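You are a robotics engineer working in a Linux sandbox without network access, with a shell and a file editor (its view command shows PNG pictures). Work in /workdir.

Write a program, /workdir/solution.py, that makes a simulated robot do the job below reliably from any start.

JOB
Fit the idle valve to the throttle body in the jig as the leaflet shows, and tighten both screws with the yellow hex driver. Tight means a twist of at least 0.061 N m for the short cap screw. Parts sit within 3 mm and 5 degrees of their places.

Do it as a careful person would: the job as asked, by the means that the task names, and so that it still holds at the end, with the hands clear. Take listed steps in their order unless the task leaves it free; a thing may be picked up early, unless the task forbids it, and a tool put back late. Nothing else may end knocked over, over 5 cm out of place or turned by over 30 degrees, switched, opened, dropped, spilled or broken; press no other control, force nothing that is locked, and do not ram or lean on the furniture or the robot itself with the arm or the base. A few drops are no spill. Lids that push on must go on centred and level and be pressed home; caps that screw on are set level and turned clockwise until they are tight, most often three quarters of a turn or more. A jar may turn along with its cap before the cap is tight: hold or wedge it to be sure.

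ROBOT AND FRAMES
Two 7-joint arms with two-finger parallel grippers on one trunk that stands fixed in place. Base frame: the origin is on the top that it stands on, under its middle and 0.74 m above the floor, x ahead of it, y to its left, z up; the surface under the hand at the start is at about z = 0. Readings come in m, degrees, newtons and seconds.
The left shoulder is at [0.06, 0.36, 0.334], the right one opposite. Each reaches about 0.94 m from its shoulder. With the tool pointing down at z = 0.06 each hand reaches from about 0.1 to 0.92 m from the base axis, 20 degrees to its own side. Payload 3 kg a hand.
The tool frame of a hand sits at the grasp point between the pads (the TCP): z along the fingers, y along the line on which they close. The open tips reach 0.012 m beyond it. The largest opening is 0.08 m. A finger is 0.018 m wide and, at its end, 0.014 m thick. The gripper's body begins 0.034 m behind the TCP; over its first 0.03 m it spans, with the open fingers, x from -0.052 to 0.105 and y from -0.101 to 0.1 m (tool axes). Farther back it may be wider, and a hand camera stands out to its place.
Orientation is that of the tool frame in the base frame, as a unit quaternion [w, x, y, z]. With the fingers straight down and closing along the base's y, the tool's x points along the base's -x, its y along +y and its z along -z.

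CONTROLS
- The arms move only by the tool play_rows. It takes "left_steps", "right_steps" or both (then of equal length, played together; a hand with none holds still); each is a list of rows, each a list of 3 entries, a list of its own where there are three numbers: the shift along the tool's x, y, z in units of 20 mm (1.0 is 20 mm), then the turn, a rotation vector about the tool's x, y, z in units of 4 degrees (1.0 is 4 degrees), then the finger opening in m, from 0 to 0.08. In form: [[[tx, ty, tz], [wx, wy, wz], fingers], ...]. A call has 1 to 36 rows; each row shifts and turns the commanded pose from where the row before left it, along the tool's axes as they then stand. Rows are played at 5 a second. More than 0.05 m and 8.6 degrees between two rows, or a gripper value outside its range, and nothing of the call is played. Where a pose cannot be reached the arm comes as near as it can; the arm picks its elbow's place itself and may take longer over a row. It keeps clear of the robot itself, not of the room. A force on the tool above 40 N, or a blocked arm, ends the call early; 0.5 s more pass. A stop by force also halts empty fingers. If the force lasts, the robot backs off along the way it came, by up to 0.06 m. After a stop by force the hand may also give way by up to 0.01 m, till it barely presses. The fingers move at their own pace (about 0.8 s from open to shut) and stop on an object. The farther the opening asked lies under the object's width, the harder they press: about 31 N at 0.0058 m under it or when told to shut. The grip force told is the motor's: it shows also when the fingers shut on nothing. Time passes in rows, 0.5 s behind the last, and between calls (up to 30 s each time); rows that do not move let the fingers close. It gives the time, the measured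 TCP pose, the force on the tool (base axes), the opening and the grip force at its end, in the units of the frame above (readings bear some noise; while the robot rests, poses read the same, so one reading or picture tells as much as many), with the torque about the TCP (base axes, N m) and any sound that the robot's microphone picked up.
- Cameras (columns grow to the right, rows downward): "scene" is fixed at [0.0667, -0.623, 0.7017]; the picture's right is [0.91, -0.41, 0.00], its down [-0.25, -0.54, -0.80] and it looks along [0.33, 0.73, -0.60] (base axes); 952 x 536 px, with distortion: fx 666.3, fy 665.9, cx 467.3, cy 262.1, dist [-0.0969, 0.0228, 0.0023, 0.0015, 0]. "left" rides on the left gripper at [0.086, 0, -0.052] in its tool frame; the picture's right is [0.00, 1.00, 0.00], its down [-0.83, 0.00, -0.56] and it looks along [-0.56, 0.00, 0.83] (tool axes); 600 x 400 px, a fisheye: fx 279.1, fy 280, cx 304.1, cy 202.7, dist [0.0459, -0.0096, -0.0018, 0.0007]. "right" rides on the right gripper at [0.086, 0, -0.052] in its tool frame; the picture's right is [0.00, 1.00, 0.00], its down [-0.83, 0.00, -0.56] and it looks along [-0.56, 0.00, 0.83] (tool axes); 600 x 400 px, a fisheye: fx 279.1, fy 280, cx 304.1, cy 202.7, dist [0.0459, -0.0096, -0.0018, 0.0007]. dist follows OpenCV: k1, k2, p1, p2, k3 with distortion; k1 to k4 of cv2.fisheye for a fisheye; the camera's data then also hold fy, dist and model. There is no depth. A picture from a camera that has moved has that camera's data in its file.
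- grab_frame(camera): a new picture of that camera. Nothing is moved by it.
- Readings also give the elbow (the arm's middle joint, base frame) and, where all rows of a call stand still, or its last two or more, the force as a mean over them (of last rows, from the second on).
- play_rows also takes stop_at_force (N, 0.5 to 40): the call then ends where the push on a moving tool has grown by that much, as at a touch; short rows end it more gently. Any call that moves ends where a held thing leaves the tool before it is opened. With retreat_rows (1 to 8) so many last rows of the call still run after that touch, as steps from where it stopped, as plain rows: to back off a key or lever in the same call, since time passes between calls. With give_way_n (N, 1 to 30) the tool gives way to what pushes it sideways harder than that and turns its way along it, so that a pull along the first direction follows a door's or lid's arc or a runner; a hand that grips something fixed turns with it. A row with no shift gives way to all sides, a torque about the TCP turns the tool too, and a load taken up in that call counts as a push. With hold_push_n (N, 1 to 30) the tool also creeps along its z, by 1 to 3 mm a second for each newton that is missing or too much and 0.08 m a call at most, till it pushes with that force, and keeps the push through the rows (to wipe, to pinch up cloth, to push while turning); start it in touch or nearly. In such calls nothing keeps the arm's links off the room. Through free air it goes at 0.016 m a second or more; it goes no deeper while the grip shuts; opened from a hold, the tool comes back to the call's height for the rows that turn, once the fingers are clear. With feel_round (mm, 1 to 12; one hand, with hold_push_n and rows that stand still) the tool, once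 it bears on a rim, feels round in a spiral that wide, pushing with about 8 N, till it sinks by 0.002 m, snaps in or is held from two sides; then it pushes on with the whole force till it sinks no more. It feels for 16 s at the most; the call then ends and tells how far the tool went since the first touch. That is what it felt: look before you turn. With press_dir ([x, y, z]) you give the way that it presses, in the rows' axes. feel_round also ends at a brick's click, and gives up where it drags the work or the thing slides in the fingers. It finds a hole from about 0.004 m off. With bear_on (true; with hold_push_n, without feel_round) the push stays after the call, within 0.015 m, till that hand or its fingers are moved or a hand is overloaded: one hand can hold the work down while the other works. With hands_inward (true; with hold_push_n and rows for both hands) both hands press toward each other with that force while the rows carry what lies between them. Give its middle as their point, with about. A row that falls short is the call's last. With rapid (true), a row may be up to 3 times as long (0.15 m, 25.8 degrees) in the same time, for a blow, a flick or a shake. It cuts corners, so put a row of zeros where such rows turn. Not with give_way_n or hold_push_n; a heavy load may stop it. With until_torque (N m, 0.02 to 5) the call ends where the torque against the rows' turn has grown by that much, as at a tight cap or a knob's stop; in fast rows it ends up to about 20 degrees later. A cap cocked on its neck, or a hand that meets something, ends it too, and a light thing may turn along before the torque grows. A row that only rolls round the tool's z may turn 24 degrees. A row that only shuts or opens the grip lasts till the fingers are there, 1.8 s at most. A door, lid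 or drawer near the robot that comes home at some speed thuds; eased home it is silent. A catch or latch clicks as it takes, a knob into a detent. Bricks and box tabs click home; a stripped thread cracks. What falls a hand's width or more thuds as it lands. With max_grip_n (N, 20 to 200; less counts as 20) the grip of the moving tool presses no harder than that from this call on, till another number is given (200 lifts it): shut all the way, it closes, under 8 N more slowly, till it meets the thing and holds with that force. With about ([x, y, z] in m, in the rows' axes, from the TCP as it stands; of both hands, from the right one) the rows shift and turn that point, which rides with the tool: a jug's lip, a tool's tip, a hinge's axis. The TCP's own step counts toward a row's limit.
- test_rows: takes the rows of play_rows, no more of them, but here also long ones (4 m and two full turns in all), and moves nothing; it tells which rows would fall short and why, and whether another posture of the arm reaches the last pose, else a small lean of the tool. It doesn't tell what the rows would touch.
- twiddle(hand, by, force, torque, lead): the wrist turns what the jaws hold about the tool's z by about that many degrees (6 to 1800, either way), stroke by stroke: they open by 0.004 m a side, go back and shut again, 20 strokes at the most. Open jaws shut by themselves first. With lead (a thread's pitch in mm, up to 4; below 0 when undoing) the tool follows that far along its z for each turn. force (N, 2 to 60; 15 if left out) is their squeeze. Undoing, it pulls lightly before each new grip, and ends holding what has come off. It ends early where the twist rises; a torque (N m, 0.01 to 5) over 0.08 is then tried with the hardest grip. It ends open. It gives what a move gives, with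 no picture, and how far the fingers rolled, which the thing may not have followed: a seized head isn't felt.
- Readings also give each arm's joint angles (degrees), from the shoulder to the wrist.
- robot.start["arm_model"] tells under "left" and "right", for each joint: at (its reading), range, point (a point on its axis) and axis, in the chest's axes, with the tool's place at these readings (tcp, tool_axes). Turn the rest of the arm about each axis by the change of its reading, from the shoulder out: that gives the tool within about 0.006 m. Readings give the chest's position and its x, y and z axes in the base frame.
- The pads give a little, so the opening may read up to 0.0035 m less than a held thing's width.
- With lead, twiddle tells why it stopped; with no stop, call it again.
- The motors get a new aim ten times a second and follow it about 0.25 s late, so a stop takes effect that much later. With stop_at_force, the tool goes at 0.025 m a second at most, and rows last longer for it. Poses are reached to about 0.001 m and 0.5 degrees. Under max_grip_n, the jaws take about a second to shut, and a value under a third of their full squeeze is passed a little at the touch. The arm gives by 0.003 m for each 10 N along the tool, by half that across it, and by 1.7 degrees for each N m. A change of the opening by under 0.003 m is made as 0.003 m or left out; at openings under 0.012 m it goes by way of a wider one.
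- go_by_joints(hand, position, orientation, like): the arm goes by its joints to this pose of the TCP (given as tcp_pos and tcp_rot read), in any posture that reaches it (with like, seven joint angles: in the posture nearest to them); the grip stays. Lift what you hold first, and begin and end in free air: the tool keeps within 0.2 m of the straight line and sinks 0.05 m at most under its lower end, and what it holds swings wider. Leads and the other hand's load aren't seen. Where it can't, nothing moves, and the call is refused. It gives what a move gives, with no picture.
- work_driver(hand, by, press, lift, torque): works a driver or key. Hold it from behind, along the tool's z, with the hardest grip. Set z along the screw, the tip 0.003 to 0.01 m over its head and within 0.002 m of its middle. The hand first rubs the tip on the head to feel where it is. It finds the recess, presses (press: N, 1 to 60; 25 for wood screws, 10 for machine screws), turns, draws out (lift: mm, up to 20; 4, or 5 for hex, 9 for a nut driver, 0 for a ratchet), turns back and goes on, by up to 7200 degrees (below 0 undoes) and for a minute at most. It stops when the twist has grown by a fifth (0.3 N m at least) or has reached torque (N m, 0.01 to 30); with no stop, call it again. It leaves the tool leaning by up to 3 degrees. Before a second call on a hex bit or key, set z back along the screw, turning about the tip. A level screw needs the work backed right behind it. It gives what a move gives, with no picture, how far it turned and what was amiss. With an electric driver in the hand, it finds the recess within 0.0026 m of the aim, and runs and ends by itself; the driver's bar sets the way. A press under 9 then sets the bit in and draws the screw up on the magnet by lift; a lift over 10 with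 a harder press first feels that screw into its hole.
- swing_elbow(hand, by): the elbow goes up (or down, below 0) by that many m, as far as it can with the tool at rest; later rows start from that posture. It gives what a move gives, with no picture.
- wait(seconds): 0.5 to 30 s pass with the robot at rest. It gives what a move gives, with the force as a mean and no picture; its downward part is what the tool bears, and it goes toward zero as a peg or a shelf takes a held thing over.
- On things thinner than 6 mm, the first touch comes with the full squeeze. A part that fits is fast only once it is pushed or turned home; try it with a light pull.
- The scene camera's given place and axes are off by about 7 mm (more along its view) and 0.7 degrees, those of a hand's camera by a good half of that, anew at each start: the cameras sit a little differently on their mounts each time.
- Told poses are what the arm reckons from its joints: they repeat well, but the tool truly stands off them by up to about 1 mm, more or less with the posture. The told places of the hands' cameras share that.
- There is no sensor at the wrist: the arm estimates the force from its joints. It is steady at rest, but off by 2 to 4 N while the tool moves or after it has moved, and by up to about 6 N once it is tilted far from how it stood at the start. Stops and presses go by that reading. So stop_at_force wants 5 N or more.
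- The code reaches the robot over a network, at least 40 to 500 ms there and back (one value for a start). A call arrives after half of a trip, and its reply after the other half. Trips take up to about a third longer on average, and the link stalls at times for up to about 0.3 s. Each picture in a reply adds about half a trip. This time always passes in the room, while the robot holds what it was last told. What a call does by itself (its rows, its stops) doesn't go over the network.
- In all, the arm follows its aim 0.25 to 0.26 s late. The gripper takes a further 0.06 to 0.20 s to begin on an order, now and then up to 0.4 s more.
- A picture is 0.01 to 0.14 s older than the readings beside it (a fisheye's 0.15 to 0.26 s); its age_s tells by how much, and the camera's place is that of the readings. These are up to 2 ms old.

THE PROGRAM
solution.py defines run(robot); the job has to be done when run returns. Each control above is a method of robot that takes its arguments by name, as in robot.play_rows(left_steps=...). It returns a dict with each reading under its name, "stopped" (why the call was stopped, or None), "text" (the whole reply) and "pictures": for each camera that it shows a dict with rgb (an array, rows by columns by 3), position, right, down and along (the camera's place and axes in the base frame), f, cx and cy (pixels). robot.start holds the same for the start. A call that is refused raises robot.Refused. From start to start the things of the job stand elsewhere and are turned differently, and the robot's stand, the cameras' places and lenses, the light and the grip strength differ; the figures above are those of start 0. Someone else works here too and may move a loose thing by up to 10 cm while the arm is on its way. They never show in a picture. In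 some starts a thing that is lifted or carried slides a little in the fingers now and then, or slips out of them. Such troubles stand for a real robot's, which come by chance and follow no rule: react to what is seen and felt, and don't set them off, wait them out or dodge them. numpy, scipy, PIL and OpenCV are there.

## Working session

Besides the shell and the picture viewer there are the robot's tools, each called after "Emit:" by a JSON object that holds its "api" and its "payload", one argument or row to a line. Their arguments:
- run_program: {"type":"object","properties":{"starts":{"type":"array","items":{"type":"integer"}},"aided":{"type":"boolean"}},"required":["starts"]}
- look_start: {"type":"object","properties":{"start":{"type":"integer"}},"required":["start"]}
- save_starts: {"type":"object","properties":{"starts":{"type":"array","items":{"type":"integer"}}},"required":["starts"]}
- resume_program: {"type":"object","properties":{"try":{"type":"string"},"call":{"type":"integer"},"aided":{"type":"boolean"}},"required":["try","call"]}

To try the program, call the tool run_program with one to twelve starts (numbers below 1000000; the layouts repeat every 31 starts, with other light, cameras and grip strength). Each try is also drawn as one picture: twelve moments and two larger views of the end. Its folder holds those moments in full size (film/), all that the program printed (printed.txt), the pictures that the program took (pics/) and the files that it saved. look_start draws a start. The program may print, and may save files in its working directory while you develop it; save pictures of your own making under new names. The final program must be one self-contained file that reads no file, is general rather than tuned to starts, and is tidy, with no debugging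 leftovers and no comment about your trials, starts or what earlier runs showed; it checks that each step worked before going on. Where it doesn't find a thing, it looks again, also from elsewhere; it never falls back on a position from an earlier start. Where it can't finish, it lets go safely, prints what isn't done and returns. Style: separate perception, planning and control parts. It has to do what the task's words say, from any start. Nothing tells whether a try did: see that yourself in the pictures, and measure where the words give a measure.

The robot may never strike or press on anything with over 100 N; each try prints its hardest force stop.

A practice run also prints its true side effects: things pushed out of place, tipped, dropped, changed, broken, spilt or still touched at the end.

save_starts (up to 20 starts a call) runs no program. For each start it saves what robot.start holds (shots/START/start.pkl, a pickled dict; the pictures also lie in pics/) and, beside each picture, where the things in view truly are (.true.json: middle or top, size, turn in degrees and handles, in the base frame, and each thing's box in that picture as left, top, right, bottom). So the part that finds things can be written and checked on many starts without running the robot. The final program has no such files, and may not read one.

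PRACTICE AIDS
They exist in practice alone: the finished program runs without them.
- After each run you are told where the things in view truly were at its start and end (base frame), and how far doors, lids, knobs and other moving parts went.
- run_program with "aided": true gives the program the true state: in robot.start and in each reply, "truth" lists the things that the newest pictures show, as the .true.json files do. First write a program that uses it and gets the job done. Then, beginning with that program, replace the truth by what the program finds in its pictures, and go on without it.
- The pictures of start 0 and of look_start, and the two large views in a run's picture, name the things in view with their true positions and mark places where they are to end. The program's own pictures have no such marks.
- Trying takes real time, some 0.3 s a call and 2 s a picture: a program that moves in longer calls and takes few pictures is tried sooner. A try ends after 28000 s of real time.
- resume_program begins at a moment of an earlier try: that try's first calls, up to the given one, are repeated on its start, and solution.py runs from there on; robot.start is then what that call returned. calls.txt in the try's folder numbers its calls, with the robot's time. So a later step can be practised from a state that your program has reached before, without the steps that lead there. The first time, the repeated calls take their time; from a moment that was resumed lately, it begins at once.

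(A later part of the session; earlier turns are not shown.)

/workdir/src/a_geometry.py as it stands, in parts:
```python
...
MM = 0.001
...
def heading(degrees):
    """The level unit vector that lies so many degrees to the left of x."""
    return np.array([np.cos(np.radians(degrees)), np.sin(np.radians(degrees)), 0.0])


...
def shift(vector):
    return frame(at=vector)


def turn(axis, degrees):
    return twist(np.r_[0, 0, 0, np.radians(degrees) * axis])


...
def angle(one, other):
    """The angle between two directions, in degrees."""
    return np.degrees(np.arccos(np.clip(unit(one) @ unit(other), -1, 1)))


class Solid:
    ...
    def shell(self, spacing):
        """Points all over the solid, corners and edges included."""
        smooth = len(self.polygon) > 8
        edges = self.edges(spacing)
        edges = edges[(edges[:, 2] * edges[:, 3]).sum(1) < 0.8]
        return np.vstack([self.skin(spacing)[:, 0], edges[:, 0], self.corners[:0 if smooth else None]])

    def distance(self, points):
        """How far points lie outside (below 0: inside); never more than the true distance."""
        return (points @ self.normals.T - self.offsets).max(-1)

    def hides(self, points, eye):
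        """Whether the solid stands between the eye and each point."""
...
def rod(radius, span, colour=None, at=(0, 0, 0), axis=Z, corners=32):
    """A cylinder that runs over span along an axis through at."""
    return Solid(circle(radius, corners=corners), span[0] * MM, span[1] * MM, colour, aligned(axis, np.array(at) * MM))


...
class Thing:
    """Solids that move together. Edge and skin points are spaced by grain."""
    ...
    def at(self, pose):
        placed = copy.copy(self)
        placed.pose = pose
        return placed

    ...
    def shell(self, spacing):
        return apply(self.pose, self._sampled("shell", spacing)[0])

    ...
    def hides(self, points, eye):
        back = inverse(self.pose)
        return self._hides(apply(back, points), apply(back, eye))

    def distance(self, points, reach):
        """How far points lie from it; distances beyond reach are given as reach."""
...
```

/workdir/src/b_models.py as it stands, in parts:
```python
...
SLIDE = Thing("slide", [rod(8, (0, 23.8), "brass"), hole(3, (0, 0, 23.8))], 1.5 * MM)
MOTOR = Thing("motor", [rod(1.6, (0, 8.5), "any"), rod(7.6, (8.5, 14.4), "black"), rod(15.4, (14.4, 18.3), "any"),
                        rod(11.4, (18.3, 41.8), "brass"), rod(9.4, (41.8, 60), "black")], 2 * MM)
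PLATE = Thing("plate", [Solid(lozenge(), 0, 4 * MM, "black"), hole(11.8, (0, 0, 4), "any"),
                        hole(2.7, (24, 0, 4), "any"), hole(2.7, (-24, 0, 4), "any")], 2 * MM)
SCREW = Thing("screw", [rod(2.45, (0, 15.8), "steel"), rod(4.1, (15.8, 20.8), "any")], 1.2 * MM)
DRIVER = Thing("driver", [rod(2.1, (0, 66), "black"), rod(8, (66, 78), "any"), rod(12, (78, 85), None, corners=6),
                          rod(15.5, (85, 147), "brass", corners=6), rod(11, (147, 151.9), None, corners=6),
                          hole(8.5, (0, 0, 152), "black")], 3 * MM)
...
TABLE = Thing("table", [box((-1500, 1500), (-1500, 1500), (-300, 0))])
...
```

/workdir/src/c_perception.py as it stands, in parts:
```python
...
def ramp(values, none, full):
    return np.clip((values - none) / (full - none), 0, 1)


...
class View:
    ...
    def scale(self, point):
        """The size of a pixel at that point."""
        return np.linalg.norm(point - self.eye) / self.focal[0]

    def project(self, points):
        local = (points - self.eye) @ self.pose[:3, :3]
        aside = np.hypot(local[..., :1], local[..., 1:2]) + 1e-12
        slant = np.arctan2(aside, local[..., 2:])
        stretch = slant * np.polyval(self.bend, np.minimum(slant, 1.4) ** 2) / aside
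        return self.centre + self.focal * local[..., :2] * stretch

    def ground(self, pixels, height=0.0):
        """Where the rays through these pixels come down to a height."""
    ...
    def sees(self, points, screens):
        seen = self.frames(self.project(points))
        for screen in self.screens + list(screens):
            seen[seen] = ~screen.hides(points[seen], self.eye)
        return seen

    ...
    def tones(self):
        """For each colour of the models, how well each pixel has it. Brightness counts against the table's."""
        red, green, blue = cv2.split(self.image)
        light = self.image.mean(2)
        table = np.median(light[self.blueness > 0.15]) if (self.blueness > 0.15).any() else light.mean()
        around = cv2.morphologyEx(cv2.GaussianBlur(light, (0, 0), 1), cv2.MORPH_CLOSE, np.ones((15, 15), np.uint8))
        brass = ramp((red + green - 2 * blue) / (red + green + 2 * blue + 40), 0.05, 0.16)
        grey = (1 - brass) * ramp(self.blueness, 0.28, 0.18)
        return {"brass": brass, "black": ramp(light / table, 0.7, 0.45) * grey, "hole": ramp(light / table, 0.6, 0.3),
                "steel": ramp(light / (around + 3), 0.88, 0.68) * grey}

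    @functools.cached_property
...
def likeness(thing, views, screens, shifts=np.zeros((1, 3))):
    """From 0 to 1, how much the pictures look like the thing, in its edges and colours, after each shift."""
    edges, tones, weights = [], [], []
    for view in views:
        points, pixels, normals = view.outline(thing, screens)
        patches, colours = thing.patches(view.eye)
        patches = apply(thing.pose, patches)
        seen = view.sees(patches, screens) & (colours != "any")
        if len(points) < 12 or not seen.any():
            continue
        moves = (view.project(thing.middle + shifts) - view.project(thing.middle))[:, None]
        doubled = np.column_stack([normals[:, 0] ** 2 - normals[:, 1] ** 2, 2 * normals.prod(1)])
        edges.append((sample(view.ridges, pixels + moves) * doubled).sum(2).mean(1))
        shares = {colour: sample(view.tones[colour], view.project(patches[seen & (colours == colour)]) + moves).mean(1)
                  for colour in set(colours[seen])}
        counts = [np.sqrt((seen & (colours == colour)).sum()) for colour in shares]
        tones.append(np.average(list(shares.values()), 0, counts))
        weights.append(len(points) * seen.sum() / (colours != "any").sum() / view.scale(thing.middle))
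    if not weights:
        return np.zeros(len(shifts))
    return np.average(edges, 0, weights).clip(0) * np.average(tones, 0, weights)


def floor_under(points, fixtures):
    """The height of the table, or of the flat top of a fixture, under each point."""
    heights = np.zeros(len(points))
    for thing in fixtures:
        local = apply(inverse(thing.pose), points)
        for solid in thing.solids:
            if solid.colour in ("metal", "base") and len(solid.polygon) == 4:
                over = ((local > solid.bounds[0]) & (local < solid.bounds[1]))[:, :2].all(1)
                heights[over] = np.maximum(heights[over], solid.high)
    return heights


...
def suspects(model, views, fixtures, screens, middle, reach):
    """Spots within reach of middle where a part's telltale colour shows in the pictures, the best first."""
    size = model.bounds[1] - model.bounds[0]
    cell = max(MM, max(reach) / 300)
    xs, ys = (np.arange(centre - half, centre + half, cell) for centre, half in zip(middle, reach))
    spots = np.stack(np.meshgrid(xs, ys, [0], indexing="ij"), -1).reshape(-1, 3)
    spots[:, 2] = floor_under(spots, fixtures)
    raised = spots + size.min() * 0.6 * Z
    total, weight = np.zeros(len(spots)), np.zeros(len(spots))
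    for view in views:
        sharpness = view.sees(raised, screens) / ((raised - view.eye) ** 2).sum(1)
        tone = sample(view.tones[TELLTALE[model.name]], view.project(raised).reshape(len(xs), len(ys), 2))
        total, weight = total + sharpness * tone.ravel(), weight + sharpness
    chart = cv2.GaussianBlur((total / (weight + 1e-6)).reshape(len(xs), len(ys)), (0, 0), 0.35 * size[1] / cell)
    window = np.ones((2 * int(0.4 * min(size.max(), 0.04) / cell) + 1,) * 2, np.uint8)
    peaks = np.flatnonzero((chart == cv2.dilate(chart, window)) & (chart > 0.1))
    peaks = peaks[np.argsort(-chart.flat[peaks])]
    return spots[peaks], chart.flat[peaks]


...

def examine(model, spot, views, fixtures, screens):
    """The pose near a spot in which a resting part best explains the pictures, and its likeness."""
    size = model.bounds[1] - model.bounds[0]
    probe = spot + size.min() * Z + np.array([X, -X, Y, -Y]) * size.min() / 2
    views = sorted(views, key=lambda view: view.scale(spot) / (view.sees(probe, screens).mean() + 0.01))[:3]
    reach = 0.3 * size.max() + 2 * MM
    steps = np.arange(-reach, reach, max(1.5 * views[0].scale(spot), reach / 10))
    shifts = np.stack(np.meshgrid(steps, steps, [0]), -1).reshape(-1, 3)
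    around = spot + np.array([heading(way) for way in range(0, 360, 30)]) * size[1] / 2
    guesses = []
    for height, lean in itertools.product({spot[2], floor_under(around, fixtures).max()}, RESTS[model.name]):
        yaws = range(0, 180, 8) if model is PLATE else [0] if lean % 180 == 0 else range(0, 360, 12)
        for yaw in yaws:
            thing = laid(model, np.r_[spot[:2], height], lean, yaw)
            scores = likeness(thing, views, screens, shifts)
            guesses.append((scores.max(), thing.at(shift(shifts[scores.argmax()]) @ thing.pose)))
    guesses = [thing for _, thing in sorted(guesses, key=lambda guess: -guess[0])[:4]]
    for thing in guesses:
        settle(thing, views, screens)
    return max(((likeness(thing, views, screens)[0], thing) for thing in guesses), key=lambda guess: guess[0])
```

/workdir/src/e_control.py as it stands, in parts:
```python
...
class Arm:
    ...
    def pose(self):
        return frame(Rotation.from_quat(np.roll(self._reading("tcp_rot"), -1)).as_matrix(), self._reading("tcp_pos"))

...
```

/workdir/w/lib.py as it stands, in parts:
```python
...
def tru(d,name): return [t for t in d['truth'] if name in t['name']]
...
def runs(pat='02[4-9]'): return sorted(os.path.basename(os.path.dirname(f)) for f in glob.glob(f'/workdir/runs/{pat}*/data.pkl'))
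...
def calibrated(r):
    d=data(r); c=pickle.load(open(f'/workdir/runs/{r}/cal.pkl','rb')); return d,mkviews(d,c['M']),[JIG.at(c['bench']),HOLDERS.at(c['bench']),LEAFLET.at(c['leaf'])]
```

View /workdir/w/a.jpg

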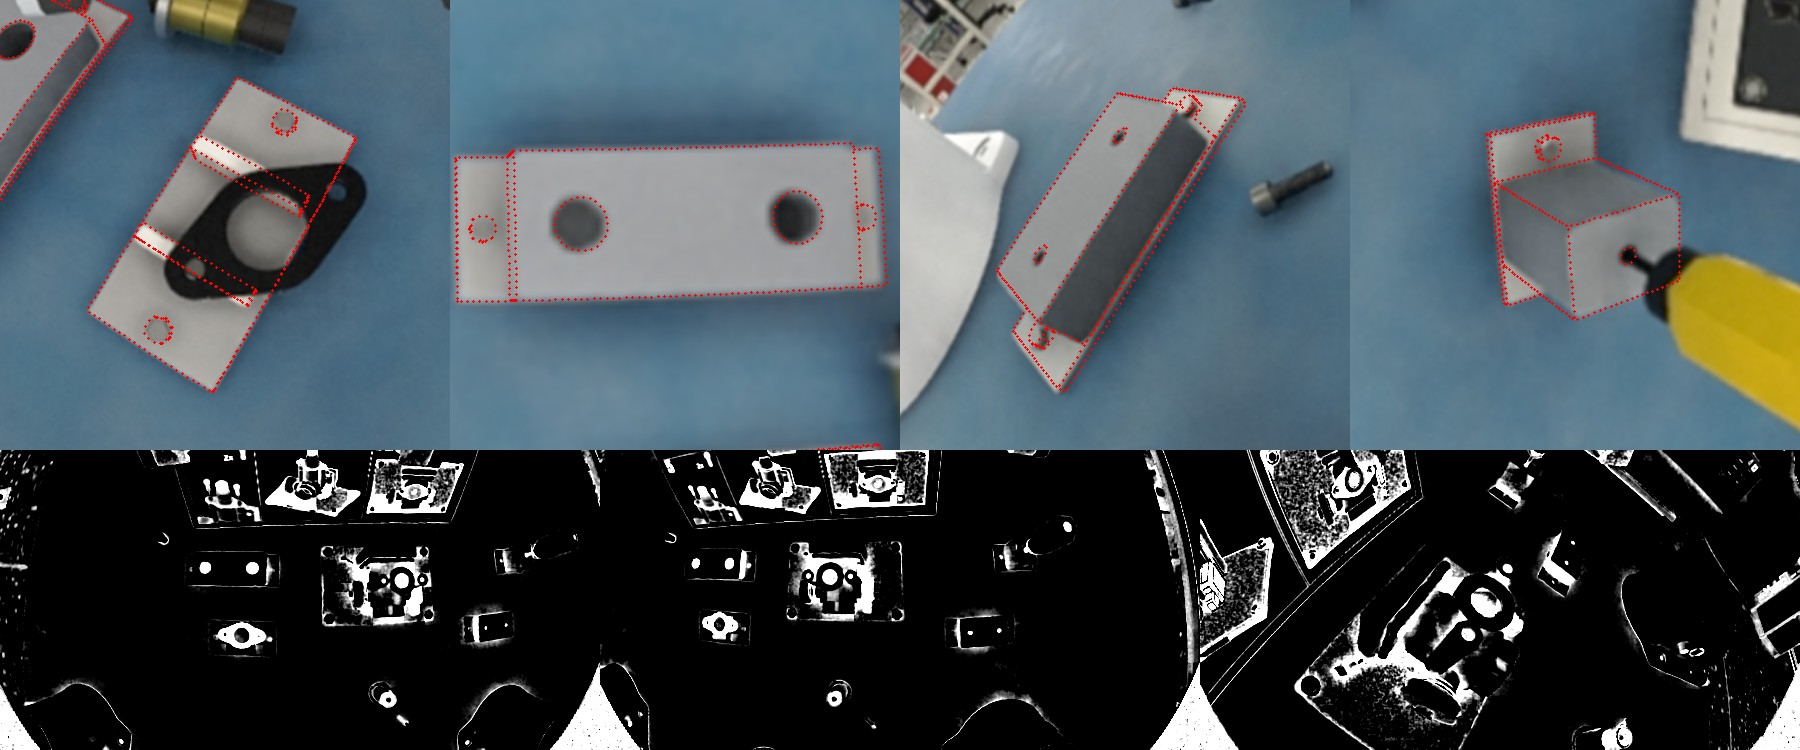

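```bash
cd /workdir; python3 - <<'E'
s=open('src/c_perception.py').read()
s=s.replace('''        around = cv2.morphologyEx(cv2.GaussianBlur(light, (0, 0), 1), cv2.MORPH_CLOSE, np.ones((15, 15), np.uint8))
''','''        window = 1 + 2 * int(np.clip(12 * MM / self.scale(self.ground(self.centre)), 7, 24))
        around = cv2.medianBlur((2 * light).clip(0, 255).astype(np.uint8), window) / np.float32(2)
''')
s=s.replace('''        grey = (1 - brass) * ramp(self.blueness, 0.28, 0.18)
        return {"brass": brass, "black": ramp(light / table, 0.7, 0.45) * grey, "hole": ramp(light / table, 0.6, 0.3),
                "steel": ramp(light / (around + 3), 0.88, 0.68) * grey}
''','''        black = ramp(light / table, 0.7, 0.45) * ramp(self.blueness, 0.28, 0.18) * (1 - brass)
        return {"brass": brass, "black": black, "steel": ramp(light / (around + 1), 0.92, 0.7) * (1 - brass)}
''')
s=s.replace('''        seen = view.sees(patches, screens) & (colours != "any")
''','''        telling = np.isin(colours, list(view.tones))
        seen = view.sees(patches, screens) & telling
''').replace('''(colours != "any").sum() / view''','''telling.sum() / view''')
s=s.replace('''    chart = cv2.GaussianBlur((total / (weight + 1e-6)).reshape(len(xs), len(ys)), (0, 0), 0.35 * size[1] / cell)
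''','''    for thing in fixtures:
        total[thing.hides(spots + 0.02 * MM * Z, thing.middle + 20 * Z)] = 0
    chart = cv2.GaussianBlur((total / (weight + 1e-6)).reshape(len(xs), len(ys)), (0, 0), 0.35 * size[1] / cell)
''')
s=s.replace('''    around = spot + np.array([heading(way) for way in range(0, 360, 30)]) * size[1] / 2
''','''    around = spot + np.array([heading(way) * far for way in range(0, 360, 30) for far in (0.2, 0.35, 0.5)]) * size[0]
''')
open('src/c_perception.py','w').write(s)
E
cd w; cat > tf2.py <<'E'
from lib import *
def true_things(d):
    out=[]
    for nm,m in (('plate',PLATE),('motor',MOTOR),('slide',SLIDE)):
        t=tru(d,nm)[0]; c=np.array(t['centre'])
        if t['tilt']<5: out.append(m.at(shift(c-m.bounds[1][2]/2*Z)@turn(Z,t['yaw'])))
        else: out.append(Thing('x',[rod(m.bounds[1][2]*550,(0,20))]).at(shift(c*[1,1,0])))
    return out
if __name__=='__main__':
  for r in runs(*sys.argv[1:]):
    d,V,F=calibrated(r); C=[v for v in V if v.tag in('survey','jig')]; known=[DRIVER.at(F[0].pose@shift([.04,-.26,.004])@turn(Z,90))]+true_things(d); line=r[4:]
    for m in (SCREW,):
        t0=time.time(); S,c=suspects(m,C,F[:2],F+known,(0.33,-0.1),(0.29,0.52)); T=[np.array(t['centre']) for t in tru(d,m.name)]
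        rk=[[(k,round(c[k],2)) for k in range(len(S)) if np.linalg.norm(S[k]-t)<.012][:1] for t in T]
        res=[(examine(m,s,C,F[:2],F+known),k) for k,s in enumerate(S[:14])]; res.sort(key=lambda x:-x[0][0])
        line+=f' n{len(S)} {time.time()-t0:.0f}s '+' '.join('#%d:%.2f'%x[0] if x else 'none' for x in rk)+' |'
        for (sc,th),k in res[:len(T)+2]:
            e=min(np.linalg.norm(th.middle-t) for t in T)*1000; line+=' [%.2f #%d %s]'%(sc,k,'e%.1f t%d'%(e,angle(th.pose[:3,2],Z)) if e<12 else str(((th.middle-F[0].pose[:3,3])*1000).round().astype(int)))
    print(line,flush=True)
E
export OMP_NUM_THREADS=1; (python3 tf2.py '02[45]_start[12]' > o1.txt &  python3 tf2.py '02[45]_start[3-9]' > o2.txt; wait); cat o1.txt o2.txt
```

```text
start24 n122 16s #7:0.56 #2:0.80 | [0.37 #2 e1.4 t84] [0.20 #9 [ 98 168   3]] [0.19 #0 [ 30 179  25]] [0.18 #10 [ 98 157   3]]
start1 n89 12s #1:0.81 #0:0.82 | [0.45 #0 e0.9 t83] [0.43 #1 e1.6 t81] [0.26 #3 [  57 -252    3]] [0.23 #2 [162 185   3]]
start11 n108 14s #3:0.80 #2:0.80 none | [0.43 #2 e1.6 t85] [0.37 #3 e0.5 t83] [0.25 #5 [-22  23  16]] [0.25 #6 [-20 -24  16]] [0.21 #1 [ 33 251  25]]
start19 n105 15s #4:0.58 #2:0.67 | [0.33 #4 e0.8 t84] [0.30 #2 e0.8 t88] [0.28 #6 [-70 181   7]] [0.24 #7 [ 151 -217    4]]
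start2 n108 16s #2:0.88 #3:0.79 | [0.38 #2 e1.1 t81] [0.32 #3 e1.4 t84] [0.27 #1 [ 31 248  24]] [0.25 #9 [  3 259   4]]
start21 n89 17s #1:0.57 #0:0.84 | [0.52 #2 [ -53 -232    3]] [0.30 #0 e2.0 t85] [0.30 #1 e0.5 t84] [0.24 #13 [ 51 200   4]]
start25 n100 14s #3:0.80 #2:0.84 | [0.44 #3 e1.3 t82] [0.33 #2 e0.5 t85] [0.22 #1 [ 31 250  23]] [0.22 #9 [  58 -248    3]]
start26 n99 11s #2:0.80 #10:0.62 | [0.41 #2 e0.9 t84] [0.27 #4 [206 191   3]] [0.27 #0 [ 30 179  24]] [0.23 #10 e1.2 t82]
start28 n122 15s #4:0.64 #3:0.66 | [0.48 #10 [  39 -255   60]] [0.44 #3 e1.5 t85] [0.44 #4 e1.2 t84] [0.29 #8 [ 92 267   4]]
start5 n103 15s #1:0.81 #3:0.77 | [0.42 #1 e0.7 t85] [0.31 #3 e0.9 t83] [0.28 #4 [-95 181   6]] [0.26 #13 [-70 190  24]]
start3 n105 14s #2:0.82 #3:0.81 | [0.42 #3 e2.0 t83] [0.39 #2 e2.2 t81] [0.34 #4 [-22 -21  16]] [0.31 #1 [ 27 254  23]]
start8 n82 11s #0:0.84 #3:0.67 | [0.28 #12 [ 52 247   3]] [0.25 #0 e1.2 t80] [0.22 #2 [197 137   4]] [0.22 #1 [197 108   5]]
```

```bash
cd /workdir; python3 - <<'E'
s=open('src/c_perception.py').read()
s=s.replace("heights[over] = np.maximum(heights[over], solid.high)","heights[over] = np.maximum(heights[over], thing.pose[2, 3] + solid.high)")
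s=s.replace("thing.hides(spots + 0.02 * MM * Z, thing.middle + 20 * Z)","thing.hides(spots, thing.middle + 20 * Z)")
s=s.replace('''def examine(model''','''def merit(thing, views, screens):
    """The likeness of a resting part. Seams and shadows lose by running on beyond its ends."""
    if abs(min(other.distance(thing.shell(3 * MM), 0.01).min() for other in [TABLE, *screens])) > 2.5 * MM:
        return 0.0
    along = thing.pose[:3, 2] * [1, 1, 0] * thing.bounds[1][2]
    scores = likeness(thing, views, screens, np.array([0 * along, along, -along]))
    return scores[0] - (scores[1:].max() if abs(thing.pose[2, 2]) < 0.5 else 0)


def examine(model''')
s=s.replace("return max(((likeness(thing, views, screens)[0], thing) for thing in guesses)","return max(((merit(thing, views, screens), thing) for thing in guesses)")
open('src/c_perception.py','w').write(s)
E
cd w; cat > tf3.py <<'E'
from lib import *
from tf2 import true_things
for r in runs(*sys.argv[1:]):
    d,V,F=calibrated(r); known=[DRIVER.at(F[0].pose@shift([.04,-.26,.004])@turn(Z,90))]+true_things(d); m=SCREW
    for t in tru(d,'screw'):
        T=np.array(t['centre']); vs=[v for v in V if 'screw' in v.tag and np.linalg.norm(v.project(T)-[304,153])<25]
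        line=r[4:]
        for C in ([vs[:1],vs] if vs else []):
            S,c=suspects(m,C,F[:2],F+known,T[:2],(0.06,0.06)); rk=[k for k in range(len(S)) if np.linalg.norm(S[k]-T)<.012][:1]
            res=[(examine(m,s,C,F[:2],F+known),k) for k,s in enumerate(S[:8])]; res.sort(key=lambda x:-x[0][0]); line+=f' || n{len(S)} {rk}'
            for (sc,th),k in res[:2]:
                e=min(np.linalg.norm(th.middle-u['centre']) for u in tru(d,'screw'))*1000; line+=' [%.2f %s]'%(sc,'e%.1f t%d'%(e,angle(th.pose[:3,2],Z)) if e<8 else str(((th.middle-F[0].pose[:3,3])*1000).round().astype(int)))
        print(line,flush=True)
E
export OMP_NUM_THREADS=1; (python3 tf2.py  > o1.txt &  python3 tf3.py > o2.txt; wait); cat o1.txt o2.txt
```

```text
start24 n122 16s #5:0.56 #0:0.80 | [0.37 #0 e1.4 t84] [0.19 #9 [ 30 179  25]] [0.17 #11 [-20 -23  16]] [0.12 #8 [ 98 157   3]]
start5 n103 15s #0:0.81 #1:0.77 | [0.42 #0 e0.7 t85] [0.31 #1 e0.9 t83] [0.26 #11 [-70 190  24]] [0.25 #5 [-65 215  18]]
start1 n114 16s #1:0.81 #0:0.82 | [0.45 #0 e0.9 t83] [0.43 #1 e1.6 t81] [0.25 #3 [  57 -252    3]] [0.21 #5 [-69 182   6]]
start11 n108 15s #1:0.80 #0:0.80 none | [0.43 #0 e1.6 t85] [0.37 #1 e0.5 t83] [0.26 #4 [-22  23  15]] [0.25 #5 [-20 -24  16]] [0.20 #2 [ 33 250  24]]
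start19 n103 14s #3:0.58 #0:0.67 | [0.33 #3 e0.8 t84] [0.30 #0 e0.9 t88] [0.28 #6 [-70 182   7]] [0.22 #1 [ 28 249  23]]
start2 n108 15s #0:0.88 #1:0.79 | [0.38 #0 e1.1 t81] [0.32 #1 e1.4 t84] [0.25 #7 [ 31 251  24]] [0.23 #3 [ 3 26 15]]
start21 n110 16s #2:0.57 #0:0.84 | [0.44 #10 [  41 -268   53]] [0.30 #0 e2.0 t85] [0.30 #2 e0.5 t84] [0.24 #13 [-23  24  16]]
start25 n101 16s #1:0.80 #0:0.84 | [0.44 #1 e1.3 t82] [0.33 #0 e0.5 t85] [0.22 #8 [  58 -248    3]] [0.21 #5 [ 31 250  23]]
start26 n99 12s #0:0.80 #8:0.62 | [0.41 #0 e0.9 t84] [0.23 #8 e1.0 t82] [0.21 #9 [ 27 250  23]] [0.16 #2 [206 191   3]]
start28 n122 16s #2:0.64 #1:0.66 | [0.51 #13 [  40 -255   60]] [0.44 #1 e1.5 t85] [0.44 #2 e1.2 t84] [0.25 #10 [ 25 251  24]]
start3 n104 15s #0:0.82 #1:0.81 | [0.42 #1 e2.0 t83] [0.39 #0 e2.2 t81] [0.31 #2 [-22 -21  16]] [0.21 #13 [ 5 31 15]]
start8 n99 13s #0:0.84 #3:0.67 | [0.25 #0 e1.2 t80] [0.17 #3 e1.4 t82] [0.15 #1 [197 108   5]] [0.13 #10 [ 203 -205    4]]
start24 || n8 [3] [0.38 [ 4 33 22]] [0.25 e1.7 t86] || n12 [4] [0.17 [102  35   5]] [0.15 [100  98   5]]
start24 || n2 [0] [0.51 e0.6 t83] [0.25 [-186   16    4]] || n2 [0] [0.49 e0.7 t85] [0.07 [-150  -10    3]]
start5 || n4 [0] [0.48 e0.5 t85] [0.19 [ -78 -143    4]] || n2 [0] [0.51 e0.2 t85] [0.13 [ -78 -142    4]]
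start5 || n9 [0] [0.49 e0.2 t86] [0.17 [ -43 -177    3]] || n8 [0] [0.43 e1.0 t83] [0.13 [  47 -226    4]]
start1 || n8 [0] [0.56 e0.8 t83] [0.28 [ 65 -84  16]] || n8 [0] [0.49 e1.4 t82] [0.10 [ -44 -197    3]]
start1 || n3 [0] [0.68 e0.6 t83] [0.67 e0.5 t83] || n2 [0] [0.54 e0.5 t84] [0.00 [-151  -12    3]]
start11 || n1 [0] [0.43 e1.4 t85] || n1 [0] [0.36 e1.4 t85]
start11 || n1 [0] [0.46 e0.9 t85] || n2 [1] [0.13 e0.9 t84] [0.11 [-219 -265    4]]
start11
start19 || n1 [0] [0.55 e0.8 t86] || n1 [0] [0.47 e0.8 t84]
start19 || n10 [] [0.33 [-36  91  15]] [0.32 [-26  90  15]] || n7 [] [0.21 e0.3 t87] [0.19 [17 20 16]]
start2 || n9 [1] [0.52 e0.7 t84] [0.42 e1.1 t83] || n8 [1] [0.44 e0.3 t85] [0.43 e0.5 t84]
start2 || n12 [0] [0.44 e1.0 t84] [0.39 e1.0 t82] || n13 [0] [0.29 e0.5 t86] [0.26 e0.6 t87]
start21 || n3 [1] [0.58 e0.9 t85] [0.48 e1.7 t82] || n3 [0] [0.48 e0.5 t85] [0.40 e1.6 t84]
start21 || n8 [1] [0.61 e1.5 t82] [0.49 e1.4 t84] || n7 [0] [0.61 e0.7 t83] [0.47 e1.1 t85]
start25 || n12 [2] [0.28 e3.5 t83] [0.20 [126  66   4]] || n10 [4] [0.35 e1.0 t83] [0.24 e2.1 t83]
start25 || n13 [1] [0.50 e1.4 t82] [0.25 e0.9 t85] || n12 [0] [0.47 e1.3 t82] [0.31 e0.7 t84]
start26 || n11 [0] [0.47 e1.2 t84] [0.21 e0.8 t83] || n10 [0] [0.43 e1.2 t83] [0.23 e0.5 t84]
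start26 || n12 [0] [0.31 e1.8 t85] [0.27 e2.0 t82] || n12 [1] [0.29 e1.8 t85] [0.17 e1.3 t84]
start28 || n7 [0] [0.48 e0.9 t84] [0.22 [-77 184  18]] || n10 [0] [0.42 e1.6 t82] [0.26 [-56 191  16]]
start28 || n17 [0] [0.49 e0.8 t84] [0.32 [ 38 163  13]] || n18 [0] [0.39 e0.8 t87] [0.09 [-28  91  15]]
start3 || n10 [0] [0.50 e0.9 t85] [0.27 [ 28 178  24]] || n11 [0] [0.43 e1.6 t84] [0.13 [ 25 175  23]]
start3 || n4 [0] [0.52 e1.3 t84] [0.27 [-40 -92  16]] || n6 [] [0.13 e5.6 t83] [0.08 [-58 -23   3]]
start8 || n4 [0] [0.36 e3.6 t82] [0.13 [ -44 -193    3]] || n6 [0] [0.27 e1.4 t78] [0.10 [ -61 -221   23]]
start8 || n8 [0] [0.59 e1.4 t83] [0.47 [ -68 -230   24]] || n9 [0] [0.47 e1.5 t83] [0.28 [ -61 -161    7]]
```

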